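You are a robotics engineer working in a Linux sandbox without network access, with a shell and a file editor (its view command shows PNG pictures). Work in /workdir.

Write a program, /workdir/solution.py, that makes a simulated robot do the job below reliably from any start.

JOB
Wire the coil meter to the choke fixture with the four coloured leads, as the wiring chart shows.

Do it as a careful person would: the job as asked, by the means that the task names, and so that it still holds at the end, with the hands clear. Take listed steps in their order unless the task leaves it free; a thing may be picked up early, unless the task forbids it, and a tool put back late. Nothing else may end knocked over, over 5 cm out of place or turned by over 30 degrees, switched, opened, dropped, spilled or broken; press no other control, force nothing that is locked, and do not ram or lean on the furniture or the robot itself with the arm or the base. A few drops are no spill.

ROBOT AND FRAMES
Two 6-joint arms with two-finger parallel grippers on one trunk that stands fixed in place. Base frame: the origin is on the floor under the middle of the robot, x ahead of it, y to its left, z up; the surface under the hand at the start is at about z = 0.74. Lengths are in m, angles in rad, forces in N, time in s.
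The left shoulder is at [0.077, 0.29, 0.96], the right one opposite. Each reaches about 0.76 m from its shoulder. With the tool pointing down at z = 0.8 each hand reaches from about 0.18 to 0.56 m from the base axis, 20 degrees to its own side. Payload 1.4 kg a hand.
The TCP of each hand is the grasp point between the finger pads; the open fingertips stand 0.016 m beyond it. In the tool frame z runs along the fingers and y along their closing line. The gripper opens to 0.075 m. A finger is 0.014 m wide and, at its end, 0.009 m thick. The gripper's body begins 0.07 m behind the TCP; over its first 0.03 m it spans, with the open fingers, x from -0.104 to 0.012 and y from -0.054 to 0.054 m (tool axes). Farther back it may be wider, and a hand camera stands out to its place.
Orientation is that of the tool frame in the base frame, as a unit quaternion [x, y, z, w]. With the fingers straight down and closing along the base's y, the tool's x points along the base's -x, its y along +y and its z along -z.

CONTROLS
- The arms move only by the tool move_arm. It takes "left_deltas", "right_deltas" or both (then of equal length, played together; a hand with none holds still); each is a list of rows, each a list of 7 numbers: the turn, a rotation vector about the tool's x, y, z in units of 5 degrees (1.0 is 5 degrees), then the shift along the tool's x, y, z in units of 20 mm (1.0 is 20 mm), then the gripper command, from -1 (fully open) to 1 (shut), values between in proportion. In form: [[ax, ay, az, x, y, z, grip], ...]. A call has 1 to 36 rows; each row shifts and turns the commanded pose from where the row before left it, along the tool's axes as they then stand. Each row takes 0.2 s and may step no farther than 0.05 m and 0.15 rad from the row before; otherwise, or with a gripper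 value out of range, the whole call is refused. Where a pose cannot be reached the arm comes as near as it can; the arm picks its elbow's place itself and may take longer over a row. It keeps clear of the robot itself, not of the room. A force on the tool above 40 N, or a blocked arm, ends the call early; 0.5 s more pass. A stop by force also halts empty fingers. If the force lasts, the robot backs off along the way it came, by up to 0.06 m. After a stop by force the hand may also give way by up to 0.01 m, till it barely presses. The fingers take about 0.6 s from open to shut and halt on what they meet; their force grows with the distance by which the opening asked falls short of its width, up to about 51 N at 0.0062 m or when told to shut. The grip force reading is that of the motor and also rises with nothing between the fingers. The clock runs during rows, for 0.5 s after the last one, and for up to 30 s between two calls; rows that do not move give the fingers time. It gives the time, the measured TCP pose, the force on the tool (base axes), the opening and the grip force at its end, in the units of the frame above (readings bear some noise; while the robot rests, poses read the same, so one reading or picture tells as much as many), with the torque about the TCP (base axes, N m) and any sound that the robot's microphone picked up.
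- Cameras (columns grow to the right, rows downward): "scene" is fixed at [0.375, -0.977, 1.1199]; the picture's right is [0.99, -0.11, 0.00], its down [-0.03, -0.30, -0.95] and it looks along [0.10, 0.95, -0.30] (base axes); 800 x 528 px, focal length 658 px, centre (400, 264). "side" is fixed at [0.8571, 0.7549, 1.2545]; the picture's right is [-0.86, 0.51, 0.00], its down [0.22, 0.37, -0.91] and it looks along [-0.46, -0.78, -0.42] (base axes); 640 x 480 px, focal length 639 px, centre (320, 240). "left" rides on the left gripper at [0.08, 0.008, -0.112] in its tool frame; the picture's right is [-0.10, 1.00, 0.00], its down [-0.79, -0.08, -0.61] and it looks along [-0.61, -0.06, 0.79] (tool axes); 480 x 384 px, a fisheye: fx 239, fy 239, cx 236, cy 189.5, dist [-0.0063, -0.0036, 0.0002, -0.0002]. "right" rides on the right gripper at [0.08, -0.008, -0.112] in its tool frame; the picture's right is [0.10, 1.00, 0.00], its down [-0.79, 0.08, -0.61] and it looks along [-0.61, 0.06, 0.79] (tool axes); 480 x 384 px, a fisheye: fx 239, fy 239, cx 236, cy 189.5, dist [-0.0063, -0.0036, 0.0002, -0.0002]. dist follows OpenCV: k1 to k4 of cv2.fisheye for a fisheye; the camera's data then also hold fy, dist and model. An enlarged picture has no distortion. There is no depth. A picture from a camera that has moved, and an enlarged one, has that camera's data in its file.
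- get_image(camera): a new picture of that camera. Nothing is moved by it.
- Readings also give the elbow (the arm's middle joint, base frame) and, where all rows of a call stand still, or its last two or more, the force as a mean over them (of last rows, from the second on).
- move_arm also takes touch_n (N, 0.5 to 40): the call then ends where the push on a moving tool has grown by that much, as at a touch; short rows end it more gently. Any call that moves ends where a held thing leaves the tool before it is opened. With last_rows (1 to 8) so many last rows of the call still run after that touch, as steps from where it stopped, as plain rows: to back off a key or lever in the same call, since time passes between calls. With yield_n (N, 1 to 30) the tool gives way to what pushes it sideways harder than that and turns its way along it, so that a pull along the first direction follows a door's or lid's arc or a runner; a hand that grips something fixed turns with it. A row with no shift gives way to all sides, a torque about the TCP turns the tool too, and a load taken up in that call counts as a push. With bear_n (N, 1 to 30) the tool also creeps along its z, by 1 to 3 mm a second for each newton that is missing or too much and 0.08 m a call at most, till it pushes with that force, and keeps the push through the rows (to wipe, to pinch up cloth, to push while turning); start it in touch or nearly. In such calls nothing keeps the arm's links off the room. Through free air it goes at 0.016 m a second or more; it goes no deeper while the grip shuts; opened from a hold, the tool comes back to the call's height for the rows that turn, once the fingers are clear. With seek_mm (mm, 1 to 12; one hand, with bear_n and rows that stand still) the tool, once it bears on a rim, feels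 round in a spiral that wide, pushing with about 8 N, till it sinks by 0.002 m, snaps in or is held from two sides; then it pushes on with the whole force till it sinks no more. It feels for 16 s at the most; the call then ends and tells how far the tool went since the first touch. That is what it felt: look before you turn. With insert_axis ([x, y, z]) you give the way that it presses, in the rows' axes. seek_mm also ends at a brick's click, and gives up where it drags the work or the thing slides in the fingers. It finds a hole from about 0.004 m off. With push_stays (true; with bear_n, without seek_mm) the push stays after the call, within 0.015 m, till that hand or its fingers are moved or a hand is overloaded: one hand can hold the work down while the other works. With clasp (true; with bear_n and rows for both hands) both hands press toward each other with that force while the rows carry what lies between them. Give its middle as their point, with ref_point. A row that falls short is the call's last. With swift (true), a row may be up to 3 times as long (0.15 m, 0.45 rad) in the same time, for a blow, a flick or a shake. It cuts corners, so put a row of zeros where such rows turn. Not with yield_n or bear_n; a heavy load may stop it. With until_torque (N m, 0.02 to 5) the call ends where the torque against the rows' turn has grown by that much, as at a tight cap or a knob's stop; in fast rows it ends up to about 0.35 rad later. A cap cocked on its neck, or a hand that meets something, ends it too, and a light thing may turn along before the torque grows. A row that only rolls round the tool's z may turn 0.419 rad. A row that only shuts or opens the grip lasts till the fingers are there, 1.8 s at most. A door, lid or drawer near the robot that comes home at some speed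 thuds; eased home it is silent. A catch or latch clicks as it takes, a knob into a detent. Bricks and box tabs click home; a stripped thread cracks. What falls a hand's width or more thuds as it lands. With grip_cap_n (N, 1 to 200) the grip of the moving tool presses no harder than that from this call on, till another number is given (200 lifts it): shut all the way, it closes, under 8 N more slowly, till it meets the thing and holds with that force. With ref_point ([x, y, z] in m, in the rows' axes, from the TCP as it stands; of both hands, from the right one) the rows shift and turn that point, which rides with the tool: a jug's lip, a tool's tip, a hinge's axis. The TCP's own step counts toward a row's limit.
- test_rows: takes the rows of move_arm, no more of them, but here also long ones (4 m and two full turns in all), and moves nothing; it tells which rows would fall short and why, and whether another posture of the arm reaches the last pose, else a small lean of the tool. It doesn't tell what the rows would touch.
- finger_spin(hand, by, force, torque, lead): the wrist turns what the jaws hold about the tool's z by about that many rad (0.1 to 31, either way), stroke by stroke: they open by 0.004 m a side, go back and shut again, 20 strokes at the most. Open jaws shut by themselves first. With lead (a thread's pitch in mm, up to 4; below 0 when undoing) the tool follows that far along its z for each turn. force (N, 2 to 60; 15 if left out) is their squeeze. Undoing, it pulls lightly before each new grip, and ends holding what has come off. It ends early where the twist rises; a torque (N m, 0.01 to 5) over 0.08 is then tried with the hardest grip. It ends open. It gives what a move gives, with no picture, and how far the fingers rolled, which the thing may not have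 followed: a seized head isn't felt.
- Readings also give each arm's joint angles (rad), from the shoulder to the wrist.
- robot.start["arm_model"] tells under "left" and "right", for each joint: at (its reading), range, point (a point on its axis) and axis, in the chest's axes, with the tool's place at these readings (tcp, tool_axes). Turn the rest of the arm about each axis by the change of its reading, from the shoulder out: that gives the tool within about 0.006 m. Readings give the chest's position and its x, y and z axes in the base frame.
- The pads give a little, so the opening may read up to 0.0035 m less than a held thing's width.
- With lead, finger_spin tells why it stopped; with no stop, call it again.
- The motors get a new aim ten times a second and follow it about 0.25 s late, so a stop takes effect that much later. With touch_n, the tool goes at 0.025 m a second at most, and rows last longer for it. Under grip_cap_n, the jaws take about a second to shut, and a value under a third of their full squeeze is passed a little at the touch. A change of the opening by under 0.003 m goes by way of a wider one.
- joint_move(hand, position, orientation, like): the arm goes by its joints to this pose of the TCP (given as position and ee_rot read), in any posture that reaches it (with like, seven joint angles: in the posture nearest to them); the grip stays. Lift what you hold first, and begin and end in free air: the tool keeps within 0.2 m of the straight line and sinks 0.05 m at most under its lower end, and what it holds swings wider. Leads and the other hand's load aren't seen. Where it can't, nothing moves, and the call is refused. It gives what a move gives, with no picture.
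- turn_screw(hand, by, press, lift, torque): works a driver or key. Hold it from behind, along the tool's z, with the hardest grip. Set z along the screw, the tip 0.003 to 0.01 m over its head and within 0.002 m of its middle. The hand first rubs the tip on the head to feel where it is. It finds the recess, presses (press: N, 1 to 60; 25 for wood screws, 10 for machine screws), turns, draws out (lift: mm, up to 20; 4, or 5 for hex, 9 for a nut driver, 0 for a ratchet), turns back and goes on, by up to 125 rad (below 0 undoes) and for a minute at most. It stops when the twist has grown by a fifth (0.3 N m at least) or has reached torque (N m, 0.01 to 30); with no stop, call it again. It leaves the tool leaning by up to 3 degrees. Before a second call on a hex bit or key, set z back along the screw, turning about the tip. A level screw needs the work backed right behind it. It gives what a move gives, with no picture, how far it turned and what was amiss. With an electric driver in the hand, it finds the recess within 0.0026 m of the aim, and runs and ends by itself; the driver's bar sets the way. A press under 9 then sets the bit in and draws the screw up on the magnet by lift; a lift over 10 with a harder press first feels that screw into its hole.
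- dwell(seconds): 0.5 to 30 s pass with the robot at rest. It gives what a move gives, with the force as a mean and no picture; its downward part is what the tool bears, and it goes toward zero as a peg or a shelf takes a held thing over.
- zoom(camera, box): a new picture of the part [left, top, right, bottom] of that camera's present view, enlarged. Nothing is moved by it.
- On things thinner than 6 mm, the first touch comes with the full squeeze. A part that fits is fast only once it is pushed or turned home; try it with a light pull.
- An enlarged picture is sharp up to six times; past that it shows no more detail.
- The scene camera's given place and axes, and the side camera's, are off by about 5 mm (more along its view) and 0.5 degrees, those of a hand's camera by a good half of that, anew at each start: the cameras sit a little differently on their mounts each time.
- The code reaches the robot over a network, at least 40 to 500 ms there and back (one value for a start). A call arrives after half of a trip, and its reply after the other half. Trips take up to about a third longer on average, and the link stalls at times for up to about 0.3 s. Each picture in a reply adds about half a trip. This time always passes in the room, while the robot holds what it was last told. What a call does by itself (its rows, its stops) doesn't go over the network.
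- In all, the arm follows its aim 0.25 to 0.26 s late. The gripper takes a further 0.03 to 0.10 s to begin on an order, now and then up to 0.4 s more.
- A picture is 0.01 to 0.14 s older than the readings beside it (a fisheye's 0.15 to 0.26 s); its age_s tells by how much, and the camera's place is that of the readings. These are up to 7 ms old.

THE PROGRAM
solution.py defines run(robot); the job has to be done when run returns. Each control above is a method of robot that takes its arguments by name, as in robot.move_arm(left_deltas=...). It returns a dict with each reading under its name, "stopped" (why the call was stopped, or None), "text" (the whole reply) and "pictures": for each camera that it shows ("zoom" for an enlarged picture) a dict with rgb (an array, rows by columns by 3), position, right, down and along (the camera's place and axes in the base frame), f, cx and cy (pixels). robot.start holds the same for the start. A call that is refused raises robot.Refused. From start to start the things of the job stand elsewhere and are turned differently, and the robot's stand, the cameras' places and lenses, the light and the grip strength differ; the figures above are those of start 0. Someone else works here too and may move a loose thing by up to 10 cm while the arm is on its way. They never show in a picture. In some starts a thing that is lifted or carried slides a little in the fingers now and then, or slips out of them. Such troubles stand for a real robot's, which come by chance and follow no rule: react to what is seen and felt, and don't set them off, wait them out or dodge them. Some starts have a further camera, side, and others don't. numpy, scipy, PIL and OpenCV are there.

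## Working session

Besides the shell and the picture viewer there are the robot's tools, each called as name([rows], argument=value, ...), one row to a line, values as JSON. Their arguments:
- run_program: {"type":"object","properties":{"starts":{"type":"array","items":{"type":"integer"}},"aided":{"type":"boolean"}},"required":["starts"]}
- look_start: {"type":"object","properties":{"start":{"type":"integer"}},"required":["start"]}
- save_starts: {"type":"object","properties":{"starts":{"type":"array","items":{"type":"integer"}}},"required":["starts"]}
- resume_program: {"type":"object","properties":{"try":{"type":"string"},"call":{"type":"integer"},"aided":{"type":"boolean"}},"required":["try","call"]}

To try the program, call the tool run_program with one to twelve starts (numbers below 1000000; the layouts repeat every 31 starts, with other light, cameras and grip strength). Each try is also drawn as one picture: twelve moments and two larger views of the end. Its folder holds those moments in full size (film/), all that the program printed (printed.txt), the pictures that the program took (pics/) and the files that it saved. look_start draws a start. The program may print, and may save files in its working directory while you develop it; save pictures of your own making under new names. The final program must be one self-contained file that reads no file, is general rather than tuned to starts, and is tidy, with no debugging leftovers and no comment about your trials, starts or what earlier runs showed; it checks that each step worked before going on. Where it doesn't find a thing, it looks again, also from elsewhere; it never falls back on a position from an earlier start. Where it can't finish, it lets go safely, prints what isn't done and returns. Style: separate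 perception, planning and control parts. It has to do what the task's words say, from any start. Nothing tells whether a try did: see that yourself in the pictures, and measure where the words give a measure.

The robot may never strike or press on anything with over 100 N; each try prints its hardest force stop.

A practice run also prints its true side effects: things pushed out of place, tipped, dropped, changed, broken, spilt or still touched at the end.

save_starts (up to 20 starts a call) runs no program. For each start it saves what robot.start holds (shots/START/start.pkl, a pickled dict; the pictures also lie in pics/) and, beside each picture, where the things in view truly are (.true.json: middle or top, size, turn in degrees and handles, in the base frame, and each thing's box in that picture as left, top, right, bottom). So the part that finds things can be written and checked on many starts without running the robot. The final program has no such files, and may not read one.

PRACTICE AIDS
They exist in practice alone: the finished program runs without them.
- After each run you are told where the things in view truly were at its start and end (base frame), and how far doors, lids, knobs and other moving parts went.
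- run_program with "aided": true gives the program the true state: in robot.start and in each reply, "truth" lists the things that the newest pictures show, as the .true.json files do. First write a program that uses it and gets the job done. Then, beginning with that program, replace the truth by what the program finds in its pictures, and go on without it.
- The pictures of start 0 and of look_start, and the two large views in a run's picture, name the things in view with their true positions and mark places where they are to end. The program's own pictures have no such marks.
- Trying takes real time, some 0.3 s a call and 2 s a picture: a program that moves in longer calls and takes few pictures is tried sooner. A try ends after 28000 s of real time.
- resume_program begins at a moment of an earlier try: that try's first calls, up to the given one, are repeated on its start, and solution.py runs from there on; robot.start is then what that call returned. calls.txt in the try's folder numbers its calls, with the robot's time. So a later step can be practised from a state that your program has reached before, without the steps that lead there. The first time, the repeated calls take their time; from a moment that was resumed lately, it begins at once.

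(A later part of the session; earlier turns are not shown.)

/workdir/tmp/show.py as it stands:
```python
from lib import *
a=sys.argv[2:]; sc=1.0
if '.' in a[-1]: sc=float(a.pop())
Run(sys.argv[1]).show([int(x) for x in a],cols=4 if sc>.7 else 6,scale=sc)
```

View /workdir/tmp/a.png

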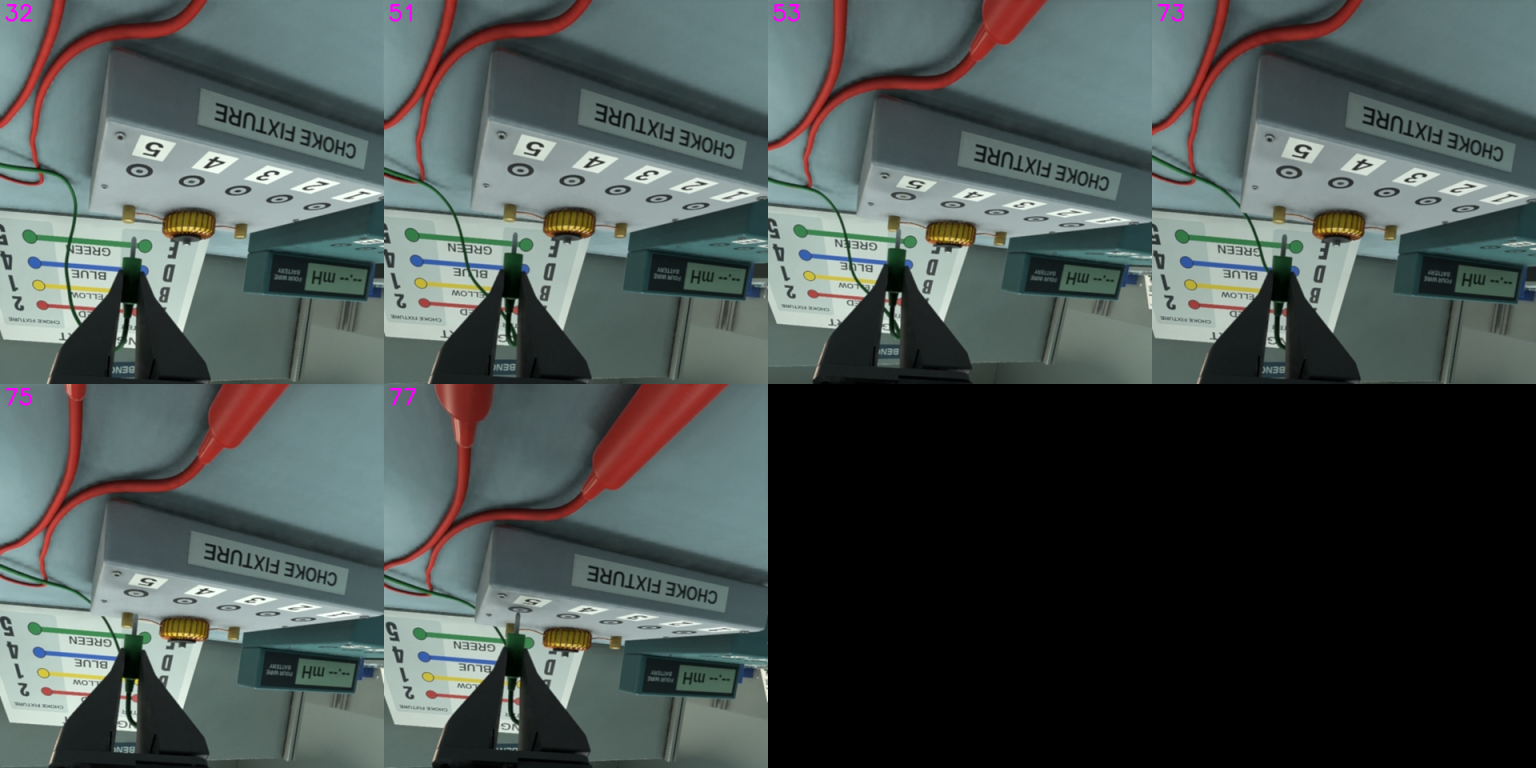

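```bash
cd /workdir; awk -F'[# ]' '$2>=146 && $2<=212' runs/013_start2/log.txt | grep -v observe | cut -c1-190
```

```text
#146 256s play left 5 [0.366 0.211 0.829] lag [2.4 -10.1 5.2 7.8 3.3 2.3] F (1.700 -0.200 0.300) w 0.026 
#146 256s DONE yellow meter -0.001 (([0.327 0.497 0.747] -137.0 90) ([0.404 0.201 0.800] -93.0 2))
#146 256s go_to_see left [0.306 0.503 0.746] [0.303 0.502 0.845]
#147 259s play left 15 [0.304 0.502 0.848] lag [-6.3 0.8 9.7 -5.8 -6.0 -3.4] F (0.200 1.100 0.300) w 0.026 
#148 259s noticed yellow (([0.315 0.514 0.746] 135.0))
#148 259s noticed blue (([0.248 0.377 0.746] 180.0) ([0.249 0.333 0.746] 180.0))
#149 259s track yellow 1.000 [0.490 1.215 0.031] [0.315 0.515 0.747] 133.5 0.117
#149 259s PICK yellow fixture (left [0.315 0.515 0.746] (-0.559 False) None) (([0.327 0.497 0.747] -137.0 90) ([0.404 0.201 0.800] -93.0 1))
#150 264s play left 15 [0.329 0.499 0.798] lag [2.7 3.4 4.5 -3.1 9.2 -5.0] F (-1.600 0.400 0.300) w 0.030 
#151 264s track yellow 0.988 [-1.8 -1.7 -0.2] [0.314 0.514 0.746] 133.1 -0.750
#151 264s take False 0.822 1.681 40.3 1.027 [0.314 0.514 0.746]
#152 266s play left 4 [0.329 0.497 0.773] lag [-0.9 0.8 10.8 -10.9 3.6 -7.6] F (0.000 0.600 0.500) w 0.030 
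#153 266s track yellow 0.965 [0.022 -0.017 -0.086] [0.314 0.514 0.746] 133.2 -0.329
#153 266s take False 0.444 0.138 15.8 0.471 [0.314 0.514 0.746]
#154 268s play left 5 [0.328 0.499 0.761] lag [-3.7 16.1 4.0 -28.2 -6.2 -0.8] F (-1.900 -1.300 4.0) w 0.030 
#155 268s track yellow 0.988 [-0.546 1.225 -0.192] [0.313 0.515 0.750] 133.6 -0.732
#155 268s take True 0.289 0.353 0.000 0.796 [0.313 0.515 0.751]
#156 270s play left 1 [0.328 0.499 0.762] lag [-4.5 9.2 12.6 -39.0 -10.5 -7.6] F (-1.900 -1.300 4.4) w 0.011 
#157 276s play left 29 [0.358 0.013 0.849] lag [6.5 2.6 7.6 -11.8 9.7 -7.3] F (1.000 0.100 0.900) w 0.011 
#158 276s held 0.958 False 0.714 [0.257 -0.059 -0.501] [-0.360 0.981 -0.001]
#158 276s stand yellow fixture tip [3.5 3.4 37.5] lean [-0.298 0.141] (([0.367 0.004 0.838] -172.0 1) ([0.403 0.201 0.800] -93.0 1))
#159 279s play left 4 [0.353 0.011 0.823] lag [5.1 0.5 9.9 -15.7 7.0 1.9] F (-0.400 0.100 0.400) w 0.011 
#160 279s held 0.924 False 0.727 [-0.044 -0.132 -0.615] [-0.516 -0.169 0.000]
#160 279s stand yellow fixture tip [-1.4 1.0 12.3] lean [-0.027 0.502] (([0.362 0.003 0.812] -172.0 1) ([0.403 0.201 0.800] -93.0 1))
#161 282s play left 3 [0.352 0.011 0.813] lag [2.0 1.0 4.2 -8.5 -0.7 3.7] F (-0.100 -0.300 0.100) w 0.011 
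#162 282s held 0.970 False 0.575 [0.021 0.019 -0.079] [-0.512 0.079 0.000]
#162 282s stand yellow fixture tip [-2.5 -0.5 3.2] lean [0.147 0.104] (([0.361 0.002 0.803] -172.0 0) ([0.403 0.201 0.800] -93.0 1))
#163 284s play left 2 [0.353 0.012 0.811] lag [-3.3 -0.8 -5.7 3.4 -1.8 6.0] F (-0.200 0.700 0.400) w 0.011 
#164 284s held 0.952 False 0.833 [0.255 0.576 0.843] [-0.734 0.973 -0.000]
#164 284s stand yellow fixture tip [-3.0 -0.1 0.8] lean [-0.010 0.269] (([0.360 0.002 0.801] -173.0 1) ([0.403 0.201 0.800] -93.0 1))
#165 286s play left 2 [0.355 0.012 0.812] lag [-3.4 -10.0 -3.9 1.5 -4.1 -0.4] F (0.200 -0.600 -0.300) w 0.011 
#166 286s held 0.941 True 0.825 [6.1 -0.4 -2.2] [-0.0 28.0 -0.0]
#167 288s play left 4 [0.356 0.011 0.841] lag [-1.3 -14.0 -5.1 11.5 -2.4 2.8] F (-0.500 0.100 -0.900) w 0.011 
#168 295s play left 28 [0.240 0.033 0.768] lag [6.6 5.2 3.6 -4.3 -2.0 4.0] F (0.500 0.600 0.600) w 0.011 
#169 296s play left 4 [0.236 0.030 0.760] lag [2.2 21.6 3.5 -12.8 -1.8 -2.2] F (0.000 2.2 5.9) w 0.011 
#170 297s play left 1 [0.237 0.029 0.761] lag [3.7 16.3 6.7 -11.5 7.2 1.0] F (0.100 2.0 5.7) w 0.025 
#171 299s play left 5 [0.235 0.029 0.788] lag [2.8 -12.4 -1.4 9.3 -3.9 3.3] F (0.100 0.900 -0.900) w 0.024 
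#171 299s go_to_see left [0.233 0.027 0.746] [0.230 0.028 0.845]
#172 303s play left 18 [0.229 0.030 0.846] lag [3.7 -7.6 -5.1 4.8 1.8 -4.6] F (0.300 -0.300 0.000) w 0.024 
#173 303s noticed red (([0.255 -0.135 0.746] 180.0))
#173 303s noticed yellow (([0.225 0.020 0.746] 180.0))
#174 303s track yellow 0.988 [-0.5 -1.8 0.3] [0.224 0.018 0.747] -176.5 1.042
#174 303s PICK yellow fixture (right [0.224 0.018 0.746] (-0.209 False) ([0.240 0.044 0.746] -105.0)) (([0.232 0.016 0.747] -87.0 90) ([0.403 0.201 0.800] -94.0 1))
#175 310s play left 19 [0.229 0.498 0.991] lag [-10.0 -3.6 -3.7 7.7 -7.0 -13.2] F (0.800 0.500 0.400) w 0.024 
#176 315s play right 21 [0.241 0.019 0.799] lag [1.6 9.6 -1.4 -1.5 -1.8 -1.1] F (0.100 0.300 0.400) w 0.030 
#177 315s track yellow 1.000 [-2.2 1.9 0.2] [0.222 0.020 0.747] -175.0 0.596
#177 315s take False 1.301 2.3 41.7 1.801 [0.222 0.020 0.746]
#178 317s play right 4 [0.240 0.019 0.773] lag [3.9 12.8 -7.8 1.3 -0.4 -4.1] F (-0.200 -1.800 0.700) w 0.030 
#179 317s track yellow 0.977 [-0.901 -0.413 0.251] [0.221 0.019 0.747] -174.9 0.960
#179 317s take False 1.375 1.633 15.7 0.236 [0.221 0.019 0.746]
#180 319s play right 5 [0.238 0.022 0.756] lag [2.5 11.3 -3.2 -2.8 -5.8 3.7] F (-0.100 -0.500 2.3) w 0.030 
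#181 321s play right 3 [0.239 0.021 0.755] lag [1.0 19.5 -1.9 -12.6 -6.1 4.2] F (-0.200 -0.900 2.9) w 0.030 
#182 321s track yellow 0.721 [0.938 0.262 0.416] [0.222 0.020 0.745] -175.0 1.589
#182 321s take True 0.380 0.121 0.000 0.210 [0.222 0.020 0.745]
#183 322s play right 1 [0.239 0.023 0.755] lag [1.7 19.8 -2.2 -4.7 0.6 0.7] F (0.600 -0.100 4.1) w 0.011 
#184 326s play right 18 [0.244 0.058 0.762] lag [0.1 0.0 -10.3 3.5 0.1 -5.2] F (1.100 1.500 0.300) w 0.011 
#185 328s play right 4 [0.246 0.060 0.757] lag [1.1 13.5 -13.1 5.4 0.3 -4.9] F (0.500 -1.600 0.600) w 0.011 
#186 329s play right 2 [0.245 0.061 0.757] lag [0.4 19.1 -8.7 -5.6 -1.2 -7.3] F (-0.700 -1.800 2.2) w 0.011 
#187 330s play right 1 [0.246 0.060 0.757] lag [0.1 18.6 -10.2 -3.4 -1.6 -3.2] F (-0.500 -0.600 2.4) w 0.025 
#188 332s play right 5 [0.246 0.060 0.786] lag [1.7 -7.7 -7.5 4.1 0.9 -5.2] F (0.300 -0.800 -0.400) w 0.024 
#188 332s go_to_see left [0.244 0.058 0.746] [0.241 0.060 0.845]
#189 338s play right 26 [0.229 -0.499 0.993] lag [-5.0 -1.6 4.2 -4.2 -7.9 2.4] F (1.300 -0.500 -0.100) w 0.024 
#190 342s play left 18 [0.243 0.059 0.845] lag [-2.0 0.4 4.9 2.1 -1.1 -5.1] F (-0.300 -0.300 0.600) w 0.024 
#191 342s noticed yellow (([0.231 0.054 0.746] -172.5))
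#192 342s track yellow 0.942 [0.6 -1.7 0.1] [0.231 0.053 0.747] -169.2 0.512
#192 342s PICK yellow fixture (right [0.231 0.053 0.746] (-0.209 False) ([0.240 0.044 0.746] -105.0)) (([0.238 0.051 0.748] -73.0 82) ([0.403 0.201 0.800] -94.0 1))
#193 349s play left 18 [0.225 0.497 0.989] lag [-3.7 -6.6 -4.5 2.7 -0.3 -0.4] F (0.000 0.400 -1.300) w 0.024 
#194 354s play right 23 [0.247 0.056 0.799] lag [-1.2 10.7 -1.5 -3.9 -5.1 -3.0] F (-0.800 -0.900 0.400) w 0.030 
#195 354s track yellow 0.872 [-2.4 1.3 -0.3] [0.229 0.054 0.746] -164.9 -1.068
#195 354s take False 1.046 3.0 41.5 4.7 [0.229 0.054 0.746]
#196 356s play right 4 [0.246 0.056 0.772] lag [3.8 8.4 -9.5 -5.1 4.0 -5.3] F (-0.600 -1.200 0.500) w 0.030 
#197 356s track yellow 0.860 [-0.715 -0.084 0.087] [0.228 0.054 0.747] -164.5 0.334
#197 356s take False 0.821 2.2 15.1 0.627 [0.228 0.054 0.746]
#198 358s play right 5 [0.245 0.059 0.756] lag [4.0 12.7 -6.9 -0.8 0.9 -4.9] F (0.000 -1.800 1.600) w 0.030 
#199 360s play right 2 [0.246 0.059 0.756] lag [4.6 16.2 -3.0 -15.8 -3.9 -2.2] F (0.900 0.400 1.000) w 0.030 
#200 361s play right 3 [0.246 0.060 0.755] lag [4.6 23.9 3.8 -22.8 -2.5 3.8] F (0.500 0.400 3.6) w 0.030 
#201 361s track yellow 0.907 [0.198 0.964 0.340] [0.228 0.055 0.745] -164.5 1.299
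#201 361s take True 1.153 0.160 0.000 0.360 [0.228 0.055 0.745]
#202 362s play right 1 [0.246 0.062 0.755] lag [2.5 22.1 7.5 -17.1 2.0 -0.4] F (0.500 0.800 4.4) w 0.011 
#203 366s play right 17 [0.246 0.060 0.762] lag [1.2 -1.6 -9.3 3.8 -1.2 -8.5] F (0.800 0.700 -0.200) w 0.011 
#204 368s play right 4 [0.245 0.062 0.757] lag [3.5 8.8 -8.8 2.5 -8.2 -5.9] F (-0.500 -2.5 0.100) w 0.011 
#205 369s play right 3 [0.246 0.062 0.756] lag [1.9 14.0 -6.0 -4.5 -6.6 -0.1] F (-1.300 -3.0 3.1) w 0.011 
#206 370s play right 1 [0.247 0.062 0.756] lag [2.5 17.5 -10.7 0.4 -13.2 1.5] F (1.500 1.100 2.0) w 0.024 
#207 372s play right 5 [0.248 0.061 0.787] lag [1.8 -2.1 -13.4 7.7 -8.2 -2.1] F (1.900 4.6 -0.100) w 0.024 
#207 372s go_to_see left [0.244 0.058 0.746] [0.241 0.060 0.845]
#208 378s play right 26 [0.229 -0.501 0.992] lag [-0.6 -1.6 1.7 0.1 -6.5 7.1] F (0.900 -0.800 0.600) w 0.024 
#209 382s play left 18 [0.244 0.058 0.847] lag [1.0 4.6 3.5 0.2 1.1 1.1] F (0.100 -0.700 -0.100) w 0.024 
#210 382s noticed yellow (([0.230 0.051 0.746] -165.0))
#211 382s track yellow 0.988 [1.253 -0.283 0.049] [0.231 0.051 0.747] -163.6 0.187
#211 382s PICK yellow fixture (right [0.231 0.051 0.746] (-0.209 False) ([0.240 0.044 0.746] -105.0)) (([0.238 0.051 0.748] -69.0 83) ([0.403 0.201 0.800] -94.0 1))
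#212 388s play left 18 [0.226 0.497 0.987] lag [-2.8 -0.2 -14.2 10.5 -1.8 -1.3] F (-0.700 -2.2 -1.600) w 0.024 
```

```bash
cd /workdir/tmp; python show.py 013_start2 148 155 162 164 166 173 174 182 191 192 200 210 0.8
```

```text
(no output)
```

View /workdir/tmp/a.png

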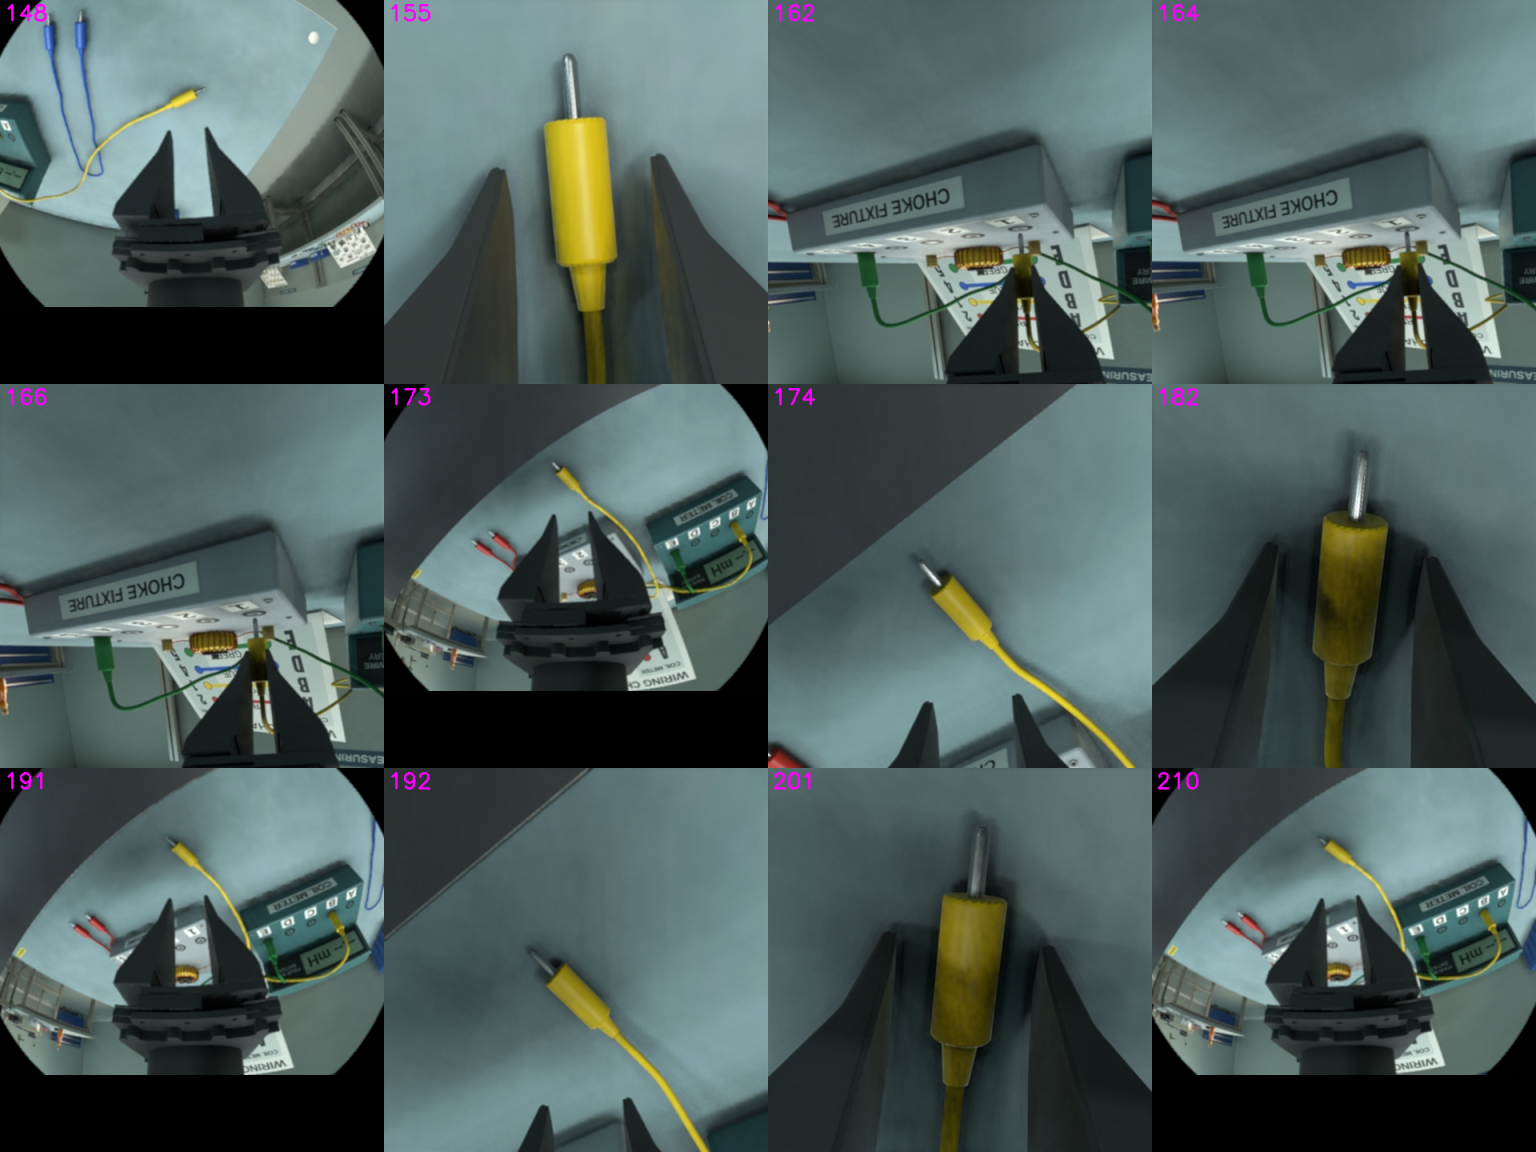

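```bash
cd /workdir; awk -F'[# ]' '$2>=303 && $2<=446' runs/013_start2/log.txt | grep -v -E "observe|track|go_to|noticed" | cut -c1-170
```

```text
#303 575s PICK blue meter (left [0.248 0.374 0.746] (-0.559 False) None) (([0.262 0.367 0.746] -88.0 90) ([0.263 0.323 0.746] -88.0 90))
#304 579s play left 10 [0.270 0.374 0.798] lag [2.8 8.7 -7.9 7.8 5.4 0.1] F (-1.400 0.200 0.200) w 0.030 
#305 579s take False 2.3 0.015 40.4 0.286 [0.245 0.373 0.746]
#306 581s play left 4 [0.268 0.374 0.773] lag [2.4 6.9 1.0 -1.0 6.5 -1.0] F (-0.600 0.300 -0.100) w 0.030 
#307 581s take False 0.431 0.304 15.8 0.116 [0.246 0.373 0.746]
#308 583s play left 5 [0.267 0.374 0.760] lag [-3.1 18.6 -5.1 -17.9 2.1 -2.2] F (-2.8 -0.200 4.7) w 0.030 
#309 583s take True 0.658 0.022 0.000 0.582 [0.246 0.373 0.750]
#310 584s play left 1 [0.267 0.374 0.760] lag [0.6 16.3 -2.7 -19.1 10.8 -0.3] F (-1.000 -1.100 2.5) w 0.011 
#311 590s play left 25 [0.396 0.140 0.861] lag [5.0 3.9 5.1 -14.2 8.0 -6.1] F (1.100 0.500 0.800) w 0.011 
#312 590s held 0.961 False 0.762 [0.138 0.901 0.934] [-1.5 0.5 0.0]
#312 590s stand blue meter tip [-0.6 3.3 37.3] lean [-0.570 0.376] (([0.405 0.131 0.852] -102.0 3) ([0.265 0.311 0.747] 71.0 90))
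#313 592s play left 4 [0.394 0.137 0.836] lag [1.4 1.9 0.5 -4.9 3.5 7.7] F (0.700 0.700 1.000) w 0.011 
#314 592s held 0.974 False 0.795 [0.139 -1.197 -0.050] [0.080 0.531 -0.000]
#314 592s stand blue meter tip [-1.3 -0.6 12.4] lean [0.322 0.384] (([0.404 0.128 0.827] -102.0 2) ([0.265 0.312 0.747] 71.0 90))
#315 595s play left 3 [0.394 0.138 0.826] lag [-5.1 -0.8 1.6 -7.1 -7.6 2.9] F (0.300 -0.300 0.800) w 0.011 
#316 595s held 0.970 False 0.659 [0.009 -0.261 -0.447] [0.224 0.035 0.000]
#316 595s stand blue meter tip [-2.1 -1.9 2.7] lean [-0.098 -0.004] (([0.403 0.127 0.817] -102.0 3) ([0.265 0.312 0.747] -108.0 90))
#317 597s play left 2 [0.396 0.140 0.827] lag [-5.9 -2.4 -0.8 2.8 -8.4 1.1] F (-0.200 0.000 0.200) w 0.011 
#318 597s held 0.947 False 0.682 [-0.1 1.5 -0.0] [-2.2 -0.2 0.0]
#318 597s stand blue meter tip [-0.2 1.3 3.2] lean [0.335 0.014] (([0.405 0.129 0.818] -103.0 2) ([0.265 0.312 0.747] -109.0 90))
#319 599s play left 2 [0.394 0.139 0.825] lag [1.3 -9.9 -10.1 8.8 3.2 4.5] F (0.200 0.100 -0.400) w 0.011 
#320 599s held 0.969 False 0.705 [-0.112 0.039 -0.204] [-2.4 -0.4 -0.0]
#320 599s stand blue meter tip [-2.3 2.2 1.3] lean [-0.428 -0.076] (([0.403 0.130 0.815] -102.0 3) ([0.265 0.312 0.747] -109.0 90))
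#321 601s play left 2 [0.396 0.137 0.828] lag [3.2 -6.4 -12.0 9.6 6.9 4.9] F (0.300 0.500 -1.800) w 0.011 
#322 601s held 0.964 False 0.705 [0.1 -1.6 0.5] [0.464 0.563 0.000]
#322 601s stand blue meter tip [0.6 -1.6 4.3] lean [0.423 -0.408] (([0.406 0.128 0.819] -103.0 2) ([0.265 0.312 0.747] -109.0 90))
#323 603s play left 2 [0.396 0.139 0.827] lag [0.7 -8.4 -7.6 15.9 5.6 3.2] F (0.400 0.700 -1.000) w 0.011 
#324 603s held 0.937 True 0.750 [3.0 1.8 -0.6] [-1.3 14.9 0.1]
#325 606s play left 4 [0.395 0.139 0.856] lag [0.4 -9.0 -11.1 13.4 4.7 4.0] F (-0.900 0.600 -1.200) w 0.011 
#326 612s play left 22 [0.369 0.320 0.770] lag [3.8 9.4 0.0 2.0 -8.5 3.6] F (-0.200 0.500 0.000) w 0.011 
#327 614s play left 4 [0.368 0.319 0.763] lag [2.9 20.6 13.2 -22.3 -10.5 -1.4] F (1.000 0.800 5.3) w 0.011 
#328 615s play left 1 [0.368 0.318 0.763] lag [3.4 19.9 13.2 -23.6 -4.2 -1.4] F (0.400 1.100 2.7) w 0.024 
#329 616s play left 5 [0.366 0.317 0.790] lag [2.6 -13.1 1.9 2.3 -6.7 -3.2] F (-0.500 -0.400 -0.400) w 0.024 
#330 619s play left 11 [0.358 0.317 0.848] lag [4.7 4.3 7.7 -2.9 6.4 2.7] F (0.700 0.000 1.700) w 0.024 
#332 619s PICK blue meter (left [0.344 0.318 0.746] (-0.559 False) None) (([0.353 0.314 0.749] -68.0 77) ([0.297 0.327 0.747] -89.0 90))
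#333 624s play left 11 [0.362 0.327 0.798] lag [-1.9 9.9 -6.9 6.7 -5.1 2.9] F (-1.500 -0.300 0.000) w 0.030 
#334 624s take False 3.2 1.881 40.6 3.0 [0.339 0.316 0.746]
#335 626s play left 4 [0.359 0.327 0.772] lag [-6.0 6.9 2.9 -0.6 -9.1 -0.4] F (1.000 0.000 0.400) w 0.030 
#336 626s take False 0.262 0.092 15.1 0.409 [0.340 0.316 0.746]
#337 628s play left 5 [0.358 0.328 0.762] lag [0.0 19.7 -1.1 -21.5 -5.1 -7.5] F (-1.600 -0.100 3.2) w 0.030 
#338 628s take True 0.414 0.130 0.000 0.864 [0.339 0.317 0.752]
#339 630s play left 1 [0.359 0.327 0.762] lag [-1.7 19.9 -2.1 -18.4 -0.5 -8.2] F (-0.500 0.200 2.9) w 0.012 
#340 636s play left 25 [0.395 0.141 0.860] lag [4.1 2.5 2.5 -7.9 3.2 -0.3] F (-0.500 0.500 0.600) w 0.011 
#341 636s held 0.975 False 0.761 [0.021 0.805 1.019] [0.317 0.082 -0.000]
#341 636s stand blue meter tip [-1.9 3.6 35.5] lean [-0.664 0.484] (([0.404 0.131 0.851] -136.0 12) ([0.305 0.300 0.747] 79.0 90))
#342 638s play left 4 [0.394 0.137 0.837] lag [0.4 2.6 -0.4 -4.6 -3.7 2.7] F (-0.200 0.600 -0.400) w 0.011 
#343 638s held 0.984 False 0.804 [-0.067 -0.909 0.238] [-1.117 -0.254 0.000]
#343 638s stand blue meter tip [-1.4 -0.9 11.7] lean [0.123 0.031] (([0.404 0.128 0.827] -135.0 12) ([0.305 0.300 0.747] 79.0 90))
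#344 640s play left 3 [0.395 0.138 0.828] lag [-5.4 2.7 3.1 -9.6 -12.4 -2.8] F (-0.200 -0.700 0.900) w 0.011 
#345 640s held 0.978 False 0.761 [-0.053 0.510 -0.384] [1.3 -0.2 0.0]
#345 640s stand blue meter tip [-1.0 -1.3 3.9] lean [-0.014 0.138] (([0.404 0.127 0.819] -136.0 12) ([0.305 0.300 0.747] 79.0 90))
#346 646s play left 19 [0.401 0.136 0.821] lag [-1.1 7.2 -1.3 30.3 -12.4 2.2] F (-1.000 0.700 3.4) w 0.011 
#347 646s held 0.972 False 0.896 [0.120 0.821 0.656] [-1.8 0.5 0.0]
#347 646s stand blue meter tip [6.1 -1.0 -2.5] lean [2.0 -0.9] (([0.410 0.126 0.813] -135.0 15) ([0.305 0.300 0.747] 79.0 90))
#348 648s play left 3 [0.400 0.137 0.825] lag [-0.7 -7.8 -4.8 1.6 -5.1 1.6] F (-0.400 -0.400 0.300) w 0.011 
#349 648s held 0.979 False 0.543 [0.130 -1.217 -0.024] [-0.497 0.497 -0.000]
#349 648s stand blue meter tip [5.3 -1.6 0.4] lean [1.7 -0.8] (([0.409 0.126 0.816] -135.0 14) ([0.305 0.300 0.747] 79.0 90))
#350 651s play left 3 [0.391 0.140 0.827] lag [3.1 -11.7 -2.6 9.7 0.3 5.7] F (0.200 0.100 -0.500) w 0.011 
#351 651s held 0.975 False 0.783 [-0.129 0.940 -0.986] [0.400 -0.491 0.002]
#351 651s stand blue meter tip [-5.1 3.2 2.6] lean [0.003 -0.082] (([0.401 0.132 0.817] -135.0 12) ([0.305 0.300 0.747] 79.0 90))
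#352 653s play left 2 [0.391 0.137 0.829] lag [4.2 -6.7 -5.2 3.9 2.9 2.8] F (0.100 -0.400 -0.100) w 0.011 
#353 653s held 0.976 False 0.696 [-0.019 -0.282 0.479] [0.625 -0.074 -0.000]
#353 653s stand blue meter tip [-4.3 -1.3 4.3] lean [0.054 -0.278] (([0.401 0.127 0.819] -135.0 12) ([0.305 0.300 0.747] 79.0 90))
#354 655s play left 2 [0.391 0.138 0.828] lag [-2.0 1.8 3.2 -10.9 -3.1 -4.0] F (0.500 0.100 -0.200) w 0.011 
#355 655s held 0.980 False 0.630 [-0.126 -0.803 -0.266] [-1.4 -0.5 0.0]
#355 655s stand blue meter tip [-4.8 -1.2 4.0] lean [0.019 0.173] (([0.400 0.128 0.819] -135.0 12) ([0.305 0.300 0.747] 79.0 90))
#356 660s play left 19 [0.391 0.139 0.821] lag [-7.1 21.8 -15.5 14.6 -16.1 9.5] F (-8.3 1.600 8.9) w 0.011 
#357 660s held 0.977 False 0.826 [0.128 1.295 0.767] [-1.148 0.491 -0.000]
#357 660s stand blue meter tip [-4.5 0.8 -3.2] lean [1.7 0.3] (([0.400 0.129 0.812] -135.0 12) ([0.305 0.300 0.747] 79.0 90))
#358 665s play left 18 [0.390 0.139 0.820] lag [-10.6 17.2 -16.6 21.5 -19.4 8.9] F (-8.5 1.900 8.5) w 0.011 
#359 665s held 0.977 False 0.804 [-0.122 -0.029 -0.854] [0.082 -0.464 -0.000]
#359 665s stand blue meter tip [-4.2 1.1 -2.7] lean [3.4 0.4] (([0.399 0.129 0.812] -135.0 14) ([0.305 0.300 0.747] 79.0 90))
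#360 667s play left 3 [0.390 0.139 0.825] lag [-7.0 -10.8 -2.6 4.3 -9.4 -0.4] F (-0.100 0.900 -1.300) w 0.011 
#361 667s held 0.978 False 0.609 [0.078 -0.778 0.745] [0.805 0.299 0.000]
#361 667s stand blue meter tip [-4.1 0.5 -0.3] lean [3.5 0.7] (([0.399 0.129 0.815] -135.0 13) ([0.305 0.300 0.747] 79.0 90))
#362 670s play left 4 [0.398 0.138 0.828] lag [-5.5 -9.8 -12.0 15.9 -9.6 4.0] F (0.100 0.200 -0.200) w 0.011 
#363 670s held 0.969 False 0.783 [-0.143 0.689 -0.698] [0.299 -0.548 -0.001]
#363 670s stand blue meter tip [1.0 -0.3 3.3] lean [0.013 -0.320] (([0.406 0.127 0.818] -135.0 10) ([0.305 0.300 0.747] 79.0 90))
#364 672s play left 2 [0.401 0.138 0.829] lag [-0.4 1.3 -6.8 4.9 0.6 2.8] F (-1.500 0.000 0.000) w 0.011 
#365 672s held 0.974 False 0.727 [-0.1 -1.5 -0.1] [-0.801 -0.238 0.000]
#365 672s stand blue meter tip [4.3 -0.6 4.8] lean [-0.070 0.116] (([0.409 0.127 0.819] -135.0 10) ([0.305 0.301 0.747] 79.0 90))
#366 673s play left 2 [0.400 0.139 0.827] lag [-0.1 0.0 -0.4 1.3 -0.7 3.8] F (-0.300 1.000 0.800) w 0.011 
#367 673s held 0.971 False 0.696 [-0.118 0.076 -0.064] [-1.076 -0.451 -0.001]
#367 673s stand blue meter tip [3.7 -0.3 3.5] lean [0.155 -0.323] (([0.409 0.128 0.818] -135.0 10) ([0.305 0.301 0.747] 79.0 90))
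#368 679s play left 19 [0.405 0.137 0.821] lag [-1.2 5.3 -3.1 37.6 -10.9 3.9] F (-1.400 -0.800 2.7) w 0.011 
#369 679s held 0.969 False 0.804 [0.0 1.7 0.6] [-1.082 0.189 -0.000]
#369 679s stand blue meter tip [11.1 0.5 -2.0] lean [2.2 -1.2] (([0.415 0.126 0.813] -134.0 13) ([0.305 0.301 0.747] 79.0 90))
#370 681s play left 3 [0.405 0.136 0.825] lag [-2.5 -10.4 -5.9 9.9 -1.9 1.2] F (1.600 -0.300 -1.600) w 0.011 
#371 681s held 0.966 False 0.783 [-0.133 -0.150 -0.572] [-0.078 -0.508 0.003]
#371 681s stand blue meter tip [10.1 0.7 1.4] lean [2.1 -1.2] (([0.414 0.127 0.816] -134.0 12) ([0.305 0.301 0.747] 79.0 90))
#372 684s play left 4 [0.386 0.140 0.826] lag [4.9 -9.6 -4.6 8.8 3.2 5.1] F (1.500 -0.600 -0.300) w 0.011 
#373 684s held 0.977 False 0.761 [-0.121 -0.206 0.211] [0.278 -0.463 0.001]
#373 684s stand blue meter tip [-10.4 1.8 1.1] lean [-0.326 0.213] (([0.395 0.131 0.816] -135.0 10) ([0.305 0.300 0.747] 79.0 90))
#374 686s play left 2 [0.386 0.138 0.828] lag [3.6 -6.6 -9.0 2.8 4.0 6.7] F (-1.000 0.800 -0.400) w 0.011 
#375 686s held 0.983 False 0.717 [-0.094 -0.156 0.227] [0.481 -0.361 -0.004]
#375 686s stand blue meter tip [-9.4 -0.6 3.4] lean [-0.077 0.104] (([0.396 0.128 0.819] -135.0 10) ([0.305 0.300 0.747] 79.0 90))
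#376 692s play left 19 [0.390 0.139 0.821] lag [1.4 9.1 -4.6 10.3 -16.8 5.9] F (-2.5 1.300 4.5) w 0.011 
#377 692s held 0.980 False 0.652 [0.005 0.083 0.314] [-0.501 0.021 0.001]
#377 692s stand blue meter tip [-5.1 -0.4 -2.9] lean [1.5 -0.1] (([0.399 0.128 0.813] -134.0 12) ([0.305 0.300 0.747] 79.0 90))
#378 695s play left 3 [0.391 0.137 0.827] lag [0.7 -7.9 -3.0 1.8 -0.9 5.2] F (-0.400 -0.300 -0.200) w 0.011 
#379 695s held 0.980 False 0.696 [0.072 -1.165 0.057] [-0.746 0.274 0.002]
#379 695s stand blue meter tip [-3.3 -2.2 2.2] lean [1.7 -0.2] (([0.401 0.127 0.818] -134.0 12) ([0.305 0.300 0.747] 79.0 90))
#380 697s play left 3 [0.403 0.139 0.828] lag [0.8 -1.4 -6.6 7.6 -3.0 0.8] F (-0.400 -0.600 1.700) w 0.011 
#381 697s held 0.970 False 0.652 [-0.007 -0.070 -0.449] [-0.799 -0.026 0.000]
#381 697s stand blue meter tip [6.8 -0.6 4.2] lean [0.096 -0.142] (([0.412 0.127 0.819] -135.0 10) ([0.305 0.301 0.747] 79.0 90))
#382 703s play left 19 [0.408 0.137 0.822] lag [-0.8 8.7 -1.5 25.7 -12.9 6.2] F (-1.000 1.200 2.5) w 0.011 
#383 703s held 0.959 False 0.652 [0.099 -0.169 0.530] [0.907 0.380 -0.001]
#383 703s stand blue meter tip [13.2 -1.2 -2.1] lean [2.0 -0.7] (([0.417 0.126 0.813] -135.0 12) ([0.305 0.301 0.747] 79.0 90))
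#384 706s play left 5 [0.407 0.137 0.851] lag [1.4 -7.9 -5.2 -0.9 -0.9 0.8] F (-0.700 -0.500 -0.600) w 0.011 
#385 713s play left 24 [0.384 0.344 0.765] lag [0.5 9.8 -11.1 10.1 0.5 -0.6] F (-4.0 -0.900 0.900) w 0.011 
#386 714s play left 4 [0.383 0.344 0.762] lag [0.5 22.4 -13.3 -4.0 -7.0 -0.8] F (-1.900 -0.300 3.3) w 0.011 
#387 715s play left 1 [0.383 0.344 0.761] lag [0.6 18.7 -9.6 -5.9 -6.3 3.6] F (1.100 0.400 2.2) w 0.024 
#388 717s play left 5 [0.382 0.344 0.790] lag [1.5 -6.3 -3.9 8.4 -4.5 0.2] F (3.6 0.500 -2.0) w 0.024 
#389 720s play left 10 [0.374 0.342 0.846] lag [-2.5 -3.2 -2.8 3.0 -3.2 4.3] F (0.400 0.100 -0.700) w 0.024 
#391 720s PICK blue meter (left [0.322 0.323 0.746] (0.000 False) ([0.315 0.374 0.746] 180.0)) (([0.374 0.331 0.750] -101.0 70) ([0.334 0.313 0.747] -96.0 90))
#392 724s play left 5 [0.338 0.322 0.798] lag [2.2 10.5 -1.6 3.3 1.1 -10.3] F (0.300 1.000 1.100) w 0.024 
#393 724s take False 2.8 1.942 42.2 1.082 [0.321 0.322 0.746]
#394 726s play left 4 [0.334 0.321 0.771] lag [2.7 6.8 -0.7 1.1 -1.2 1.8] F (-1.600 0.400 1.000) w 0.024 
#395 726s take False 0.759 0.606 15.2 0.622 [0.321 0.321 0.746]
#396 728s play left 5 [0.338 0.320 0.756] lag [1.9 12.4 3.3 2.8 3.1 5.9] F (0.200 1.200 2.4) w 0.024 
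#397 728s take True 3.5 0.186 0.000 0.812 [0.321 0.322 0.746]
#398 729s play left 1 [0.338 0.320 0.756] lag [3.5 10.4 4.6 1.3 7.0 1.5] F (1.100 -0.800 2.8) w 0.011 
#399 731s play left 7 [0.333 0.375 0.764] lag [1.4 7.7 -0.1 0.5 1.8 2.6] F (0.600 0.200 0.300) w 0.011 
#400 733s play left 4 [0.333 0.373 0.755] lag [2.0 11.2 1.3 -5.5 -7.6 -0.7] F (-0.600 0.100 2.6) w 0.011 
#401 734s play left 1 [0.335 0.373 0.755] lag [3.5 11.8 0.3 2.5 -4.3 -1.1] F (-0.400 0.400 2.5) w 0.024 
#402 736s play left 5 [0.333 0.372 0.783] lag [2.1 -2.8 -11.7 12.4 -3.2 1.2] F (0.300 0.300 -0.900) w 0.024 
#403 737s play left 5 [0.327 0.373 0.845] lag [-2.0 -7.5 -1.5 10.0 -4.4 5.2] F (0.700 0.000 -0.600) w 0.024 
#405 737s PICK blue meter (left [0.356 0.347 0.746] (-0.559 False) None) (([0.366 0.344 0.747] 133.0 89) ([0.329 0.371 0.748] -102.0 85))
#406 741s play left 11 [0.373 0.361 0.800] lag [-0.8 10.2 -13.1 10.2 -5.1 1.9] F (-2.0 -0.100 0.200) w 0.030 
#407 741s take False 3.2 0.386 43.0 1.037 [0.353 0.346 0.746]
#408 743s play left 4 [0.370 0.359 0.772] lag [-2.9 1.7 1.2 -4.0 -7.1 4.0] F (-1.300 -0.200 -0.100) w 0.030 
#409 743s take False 0.446 2.3 14.9 6.4 [0.357 0.342 0.746]
#410 745s play left 5 [0.372 0.357 0.772] lag [-2.7 -10.7 5.6 -6.5 -5.6 5.6] F (1.700 0.600 -1.700) w 0.030 
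#411 745s take False 0.191 0.472 14.8 2.5 [0.357 0.341 0.746]
#412 747s play left 5 [0.374 0.356 0.764] lag [-5.4 11.6 12.4 -29.6 -2.5 5.7] F (-2.0 -0.200 5.1) w 0.030 
#413 747s take True 0.723 0.727 0.000 3.9 [0.361 0.340 0.753]
#414 749s play left 1 [0.374 0.355 0.764] lag [-1.9 12.2 6.1 -23.3 10.1 2.2] F (-0.500 -0.700 3.2) w 0.011 
#415 755s play left 26 [0.396 0.138 0.864] lag [0.8 -1.4 3.5 -5.5 3.1 -4.9] F (0.100 0.600 0.200) w 0.011 
#416 755s held 0.951 False 0.625 [0.074 0.762 0.276] [1.168 0.282 0.000]
#416 755s stand blue meter tip [-0.6 0.8 39.8] lean [-0.004 -0.349] (([0.406 0.129 0.855] 143.0 10) ([0.438 0.154 0.838] -160.0 41))
#417 758s play left 4 [0.395 0.138 0.837] lag [0.9 2.4 -0.9 1.9 1.5 -3.6] F (-0.100 -0.300 -0.300) w 0.011 
#418 758s held 0.936 True 0.833 [6.2 -0.6 -3.0] [0.0 29.3 -0.0]
#419 760s play left 4 [0.394 0.139 0.863] lag [1.4 -9.9 -6.1 0.3 3.3 -3.1] F (0.200 0.100 -1.300) w 0.011 
#420 766s play left 22 [0.372 0.320 0.772] lag [0.1 3.9 26.4 -25.6 -5.6 1.6] F (4.9 1.200 4.9) w 0.011 
#421 767s play left 5 [0.372 0.320 0.771] lag [-2.4 49.8 25.1 -39.7 -8.0 -7.0] F (5.2 -0.300 9.2) w 0.011 
#422 769s play left 1 [0.370 0.319 0.771] lag [-1.8 41.6 31.8 -52.3 -1.0 -6.7] F (2.5 0.300 7.9) w 0.024 
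#423 770s play left 5 [0.366 0.320 0.793] lag [-1.5 -7.2 -5.6 9.1 -4.6 -1.9] F (-0.200 0.100 -0.900) w 0.024 
#424 773s play left 11 [0.357 0.317 0.847] lag [0.6 4.8 -0.2 2.1 2.7 -2.2] F (-0.700 -0.200 0.300) w 0.024 
#426 773s PICK blue meter (left [0.361 0.302 0.746] (-0.559 False) None) (([0.372 0.300 0.747] 123.0 90) ([0.372 0.332 0.746] 92.0 90))
#427 777s play left 12 [0.378 0.314 0.797] lag [-2.4 1.3 0.9 -4.5 -4.3 5.6] F (1.600 0.000 0.200) w 0.022 
#428 777s take False 0.668 0.174 40.0 1.043 [0.359 0.302 0.746]
#429 779s play left 4 [0.379 0.314 0.774] lag [-2.2 5.9 -1.0 2.0 -4.2 1.5] F (0.000 0.200 -0.500) w 0.022 
#430 779s take False 1.203 0.963 16.3 0.511 [0.359 0.302 0.746]
#431 781s play left 5 [0.379 0.315 0.770] lag [-2.4 33.1 6.2 -39.8 -5.2 -7.3] F (-0.500 -0.600 6.9) w 0.022 
#432 781s take False 1.865 0.867 13.2 0.285 [0.359 0.302 0.746]
#433 783s play left 2 [0.379 0.315 0.771] lag [-1.9 33.6 11.8 -39.5 -4.3 -9.0] F (3.3 1.200 6.3) w 0.022 
#434 783s take False 1.891 0.857 13.3 0.325 [0.359 0.302 0.746]
#435 784s play left 2 [0.379 0.315 0.771] lag [-1.8 36.0 7.9 -36.0 -3.4 -5.1] F (0.900 0.300 6.7) w 0.022 
#436 784s take False 1.876 0.634 13.3 0.069 [0.359 0.302 0.746]
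#437 786s play left 2 [0.379 0.315 0.771] lag [-1.9 35.3 9.5 -37.1 -4.3 -3.5] F (1.400 -0.200 6.6) w 0.022 
#438 786s take False 1.841 0.600 13.3 0.076 [0.359 0.302 0.746]
#439 787s play left 2 [0.379 0.315 0.771] lag [-1.5 35.8 8.4 -36.4 -3.7 -4.5] F (1.400 1.100 7.1) w 0.022 
#440 787s take False 1.857 0.612 13.3 0.064 [0.359 0.302 0.746]
#441 788s play left 2 [0.379 0.315 0.770] lag [-1.9 35.2 9.2 -36.7 -4.2 -3.6] F (0.000 0.800 7.0) w 0.022 
#442 790s play left 5 [0.378 0.315 0.799] lag [-1.8 -8.9 -3.5 6.3 -4.2 0.1] F (0.200 0.100 -0.500) w 0.022 
#443 793s play left 12 [0.369 0.311 0.846] lag [3.5 -6.7 2.5 0.6 2.2 -1.0] F (-0.800 1.200 -0.300) w 0.022 
#445 793s PICK blue meter (left [0.362 0.302 0.746] (-0.559 False) None) (([0.372 0.300 0.747] 123.0 90) ([0.372 0.332 0.746] 91.0 90))
#446 798s play left 12 [0.378 0.314 0.798] lag [0.1 6.5 -9.1 1.9 -4.6 6.3] F (-1.800 -0.200 0.100) w 0.022 
```

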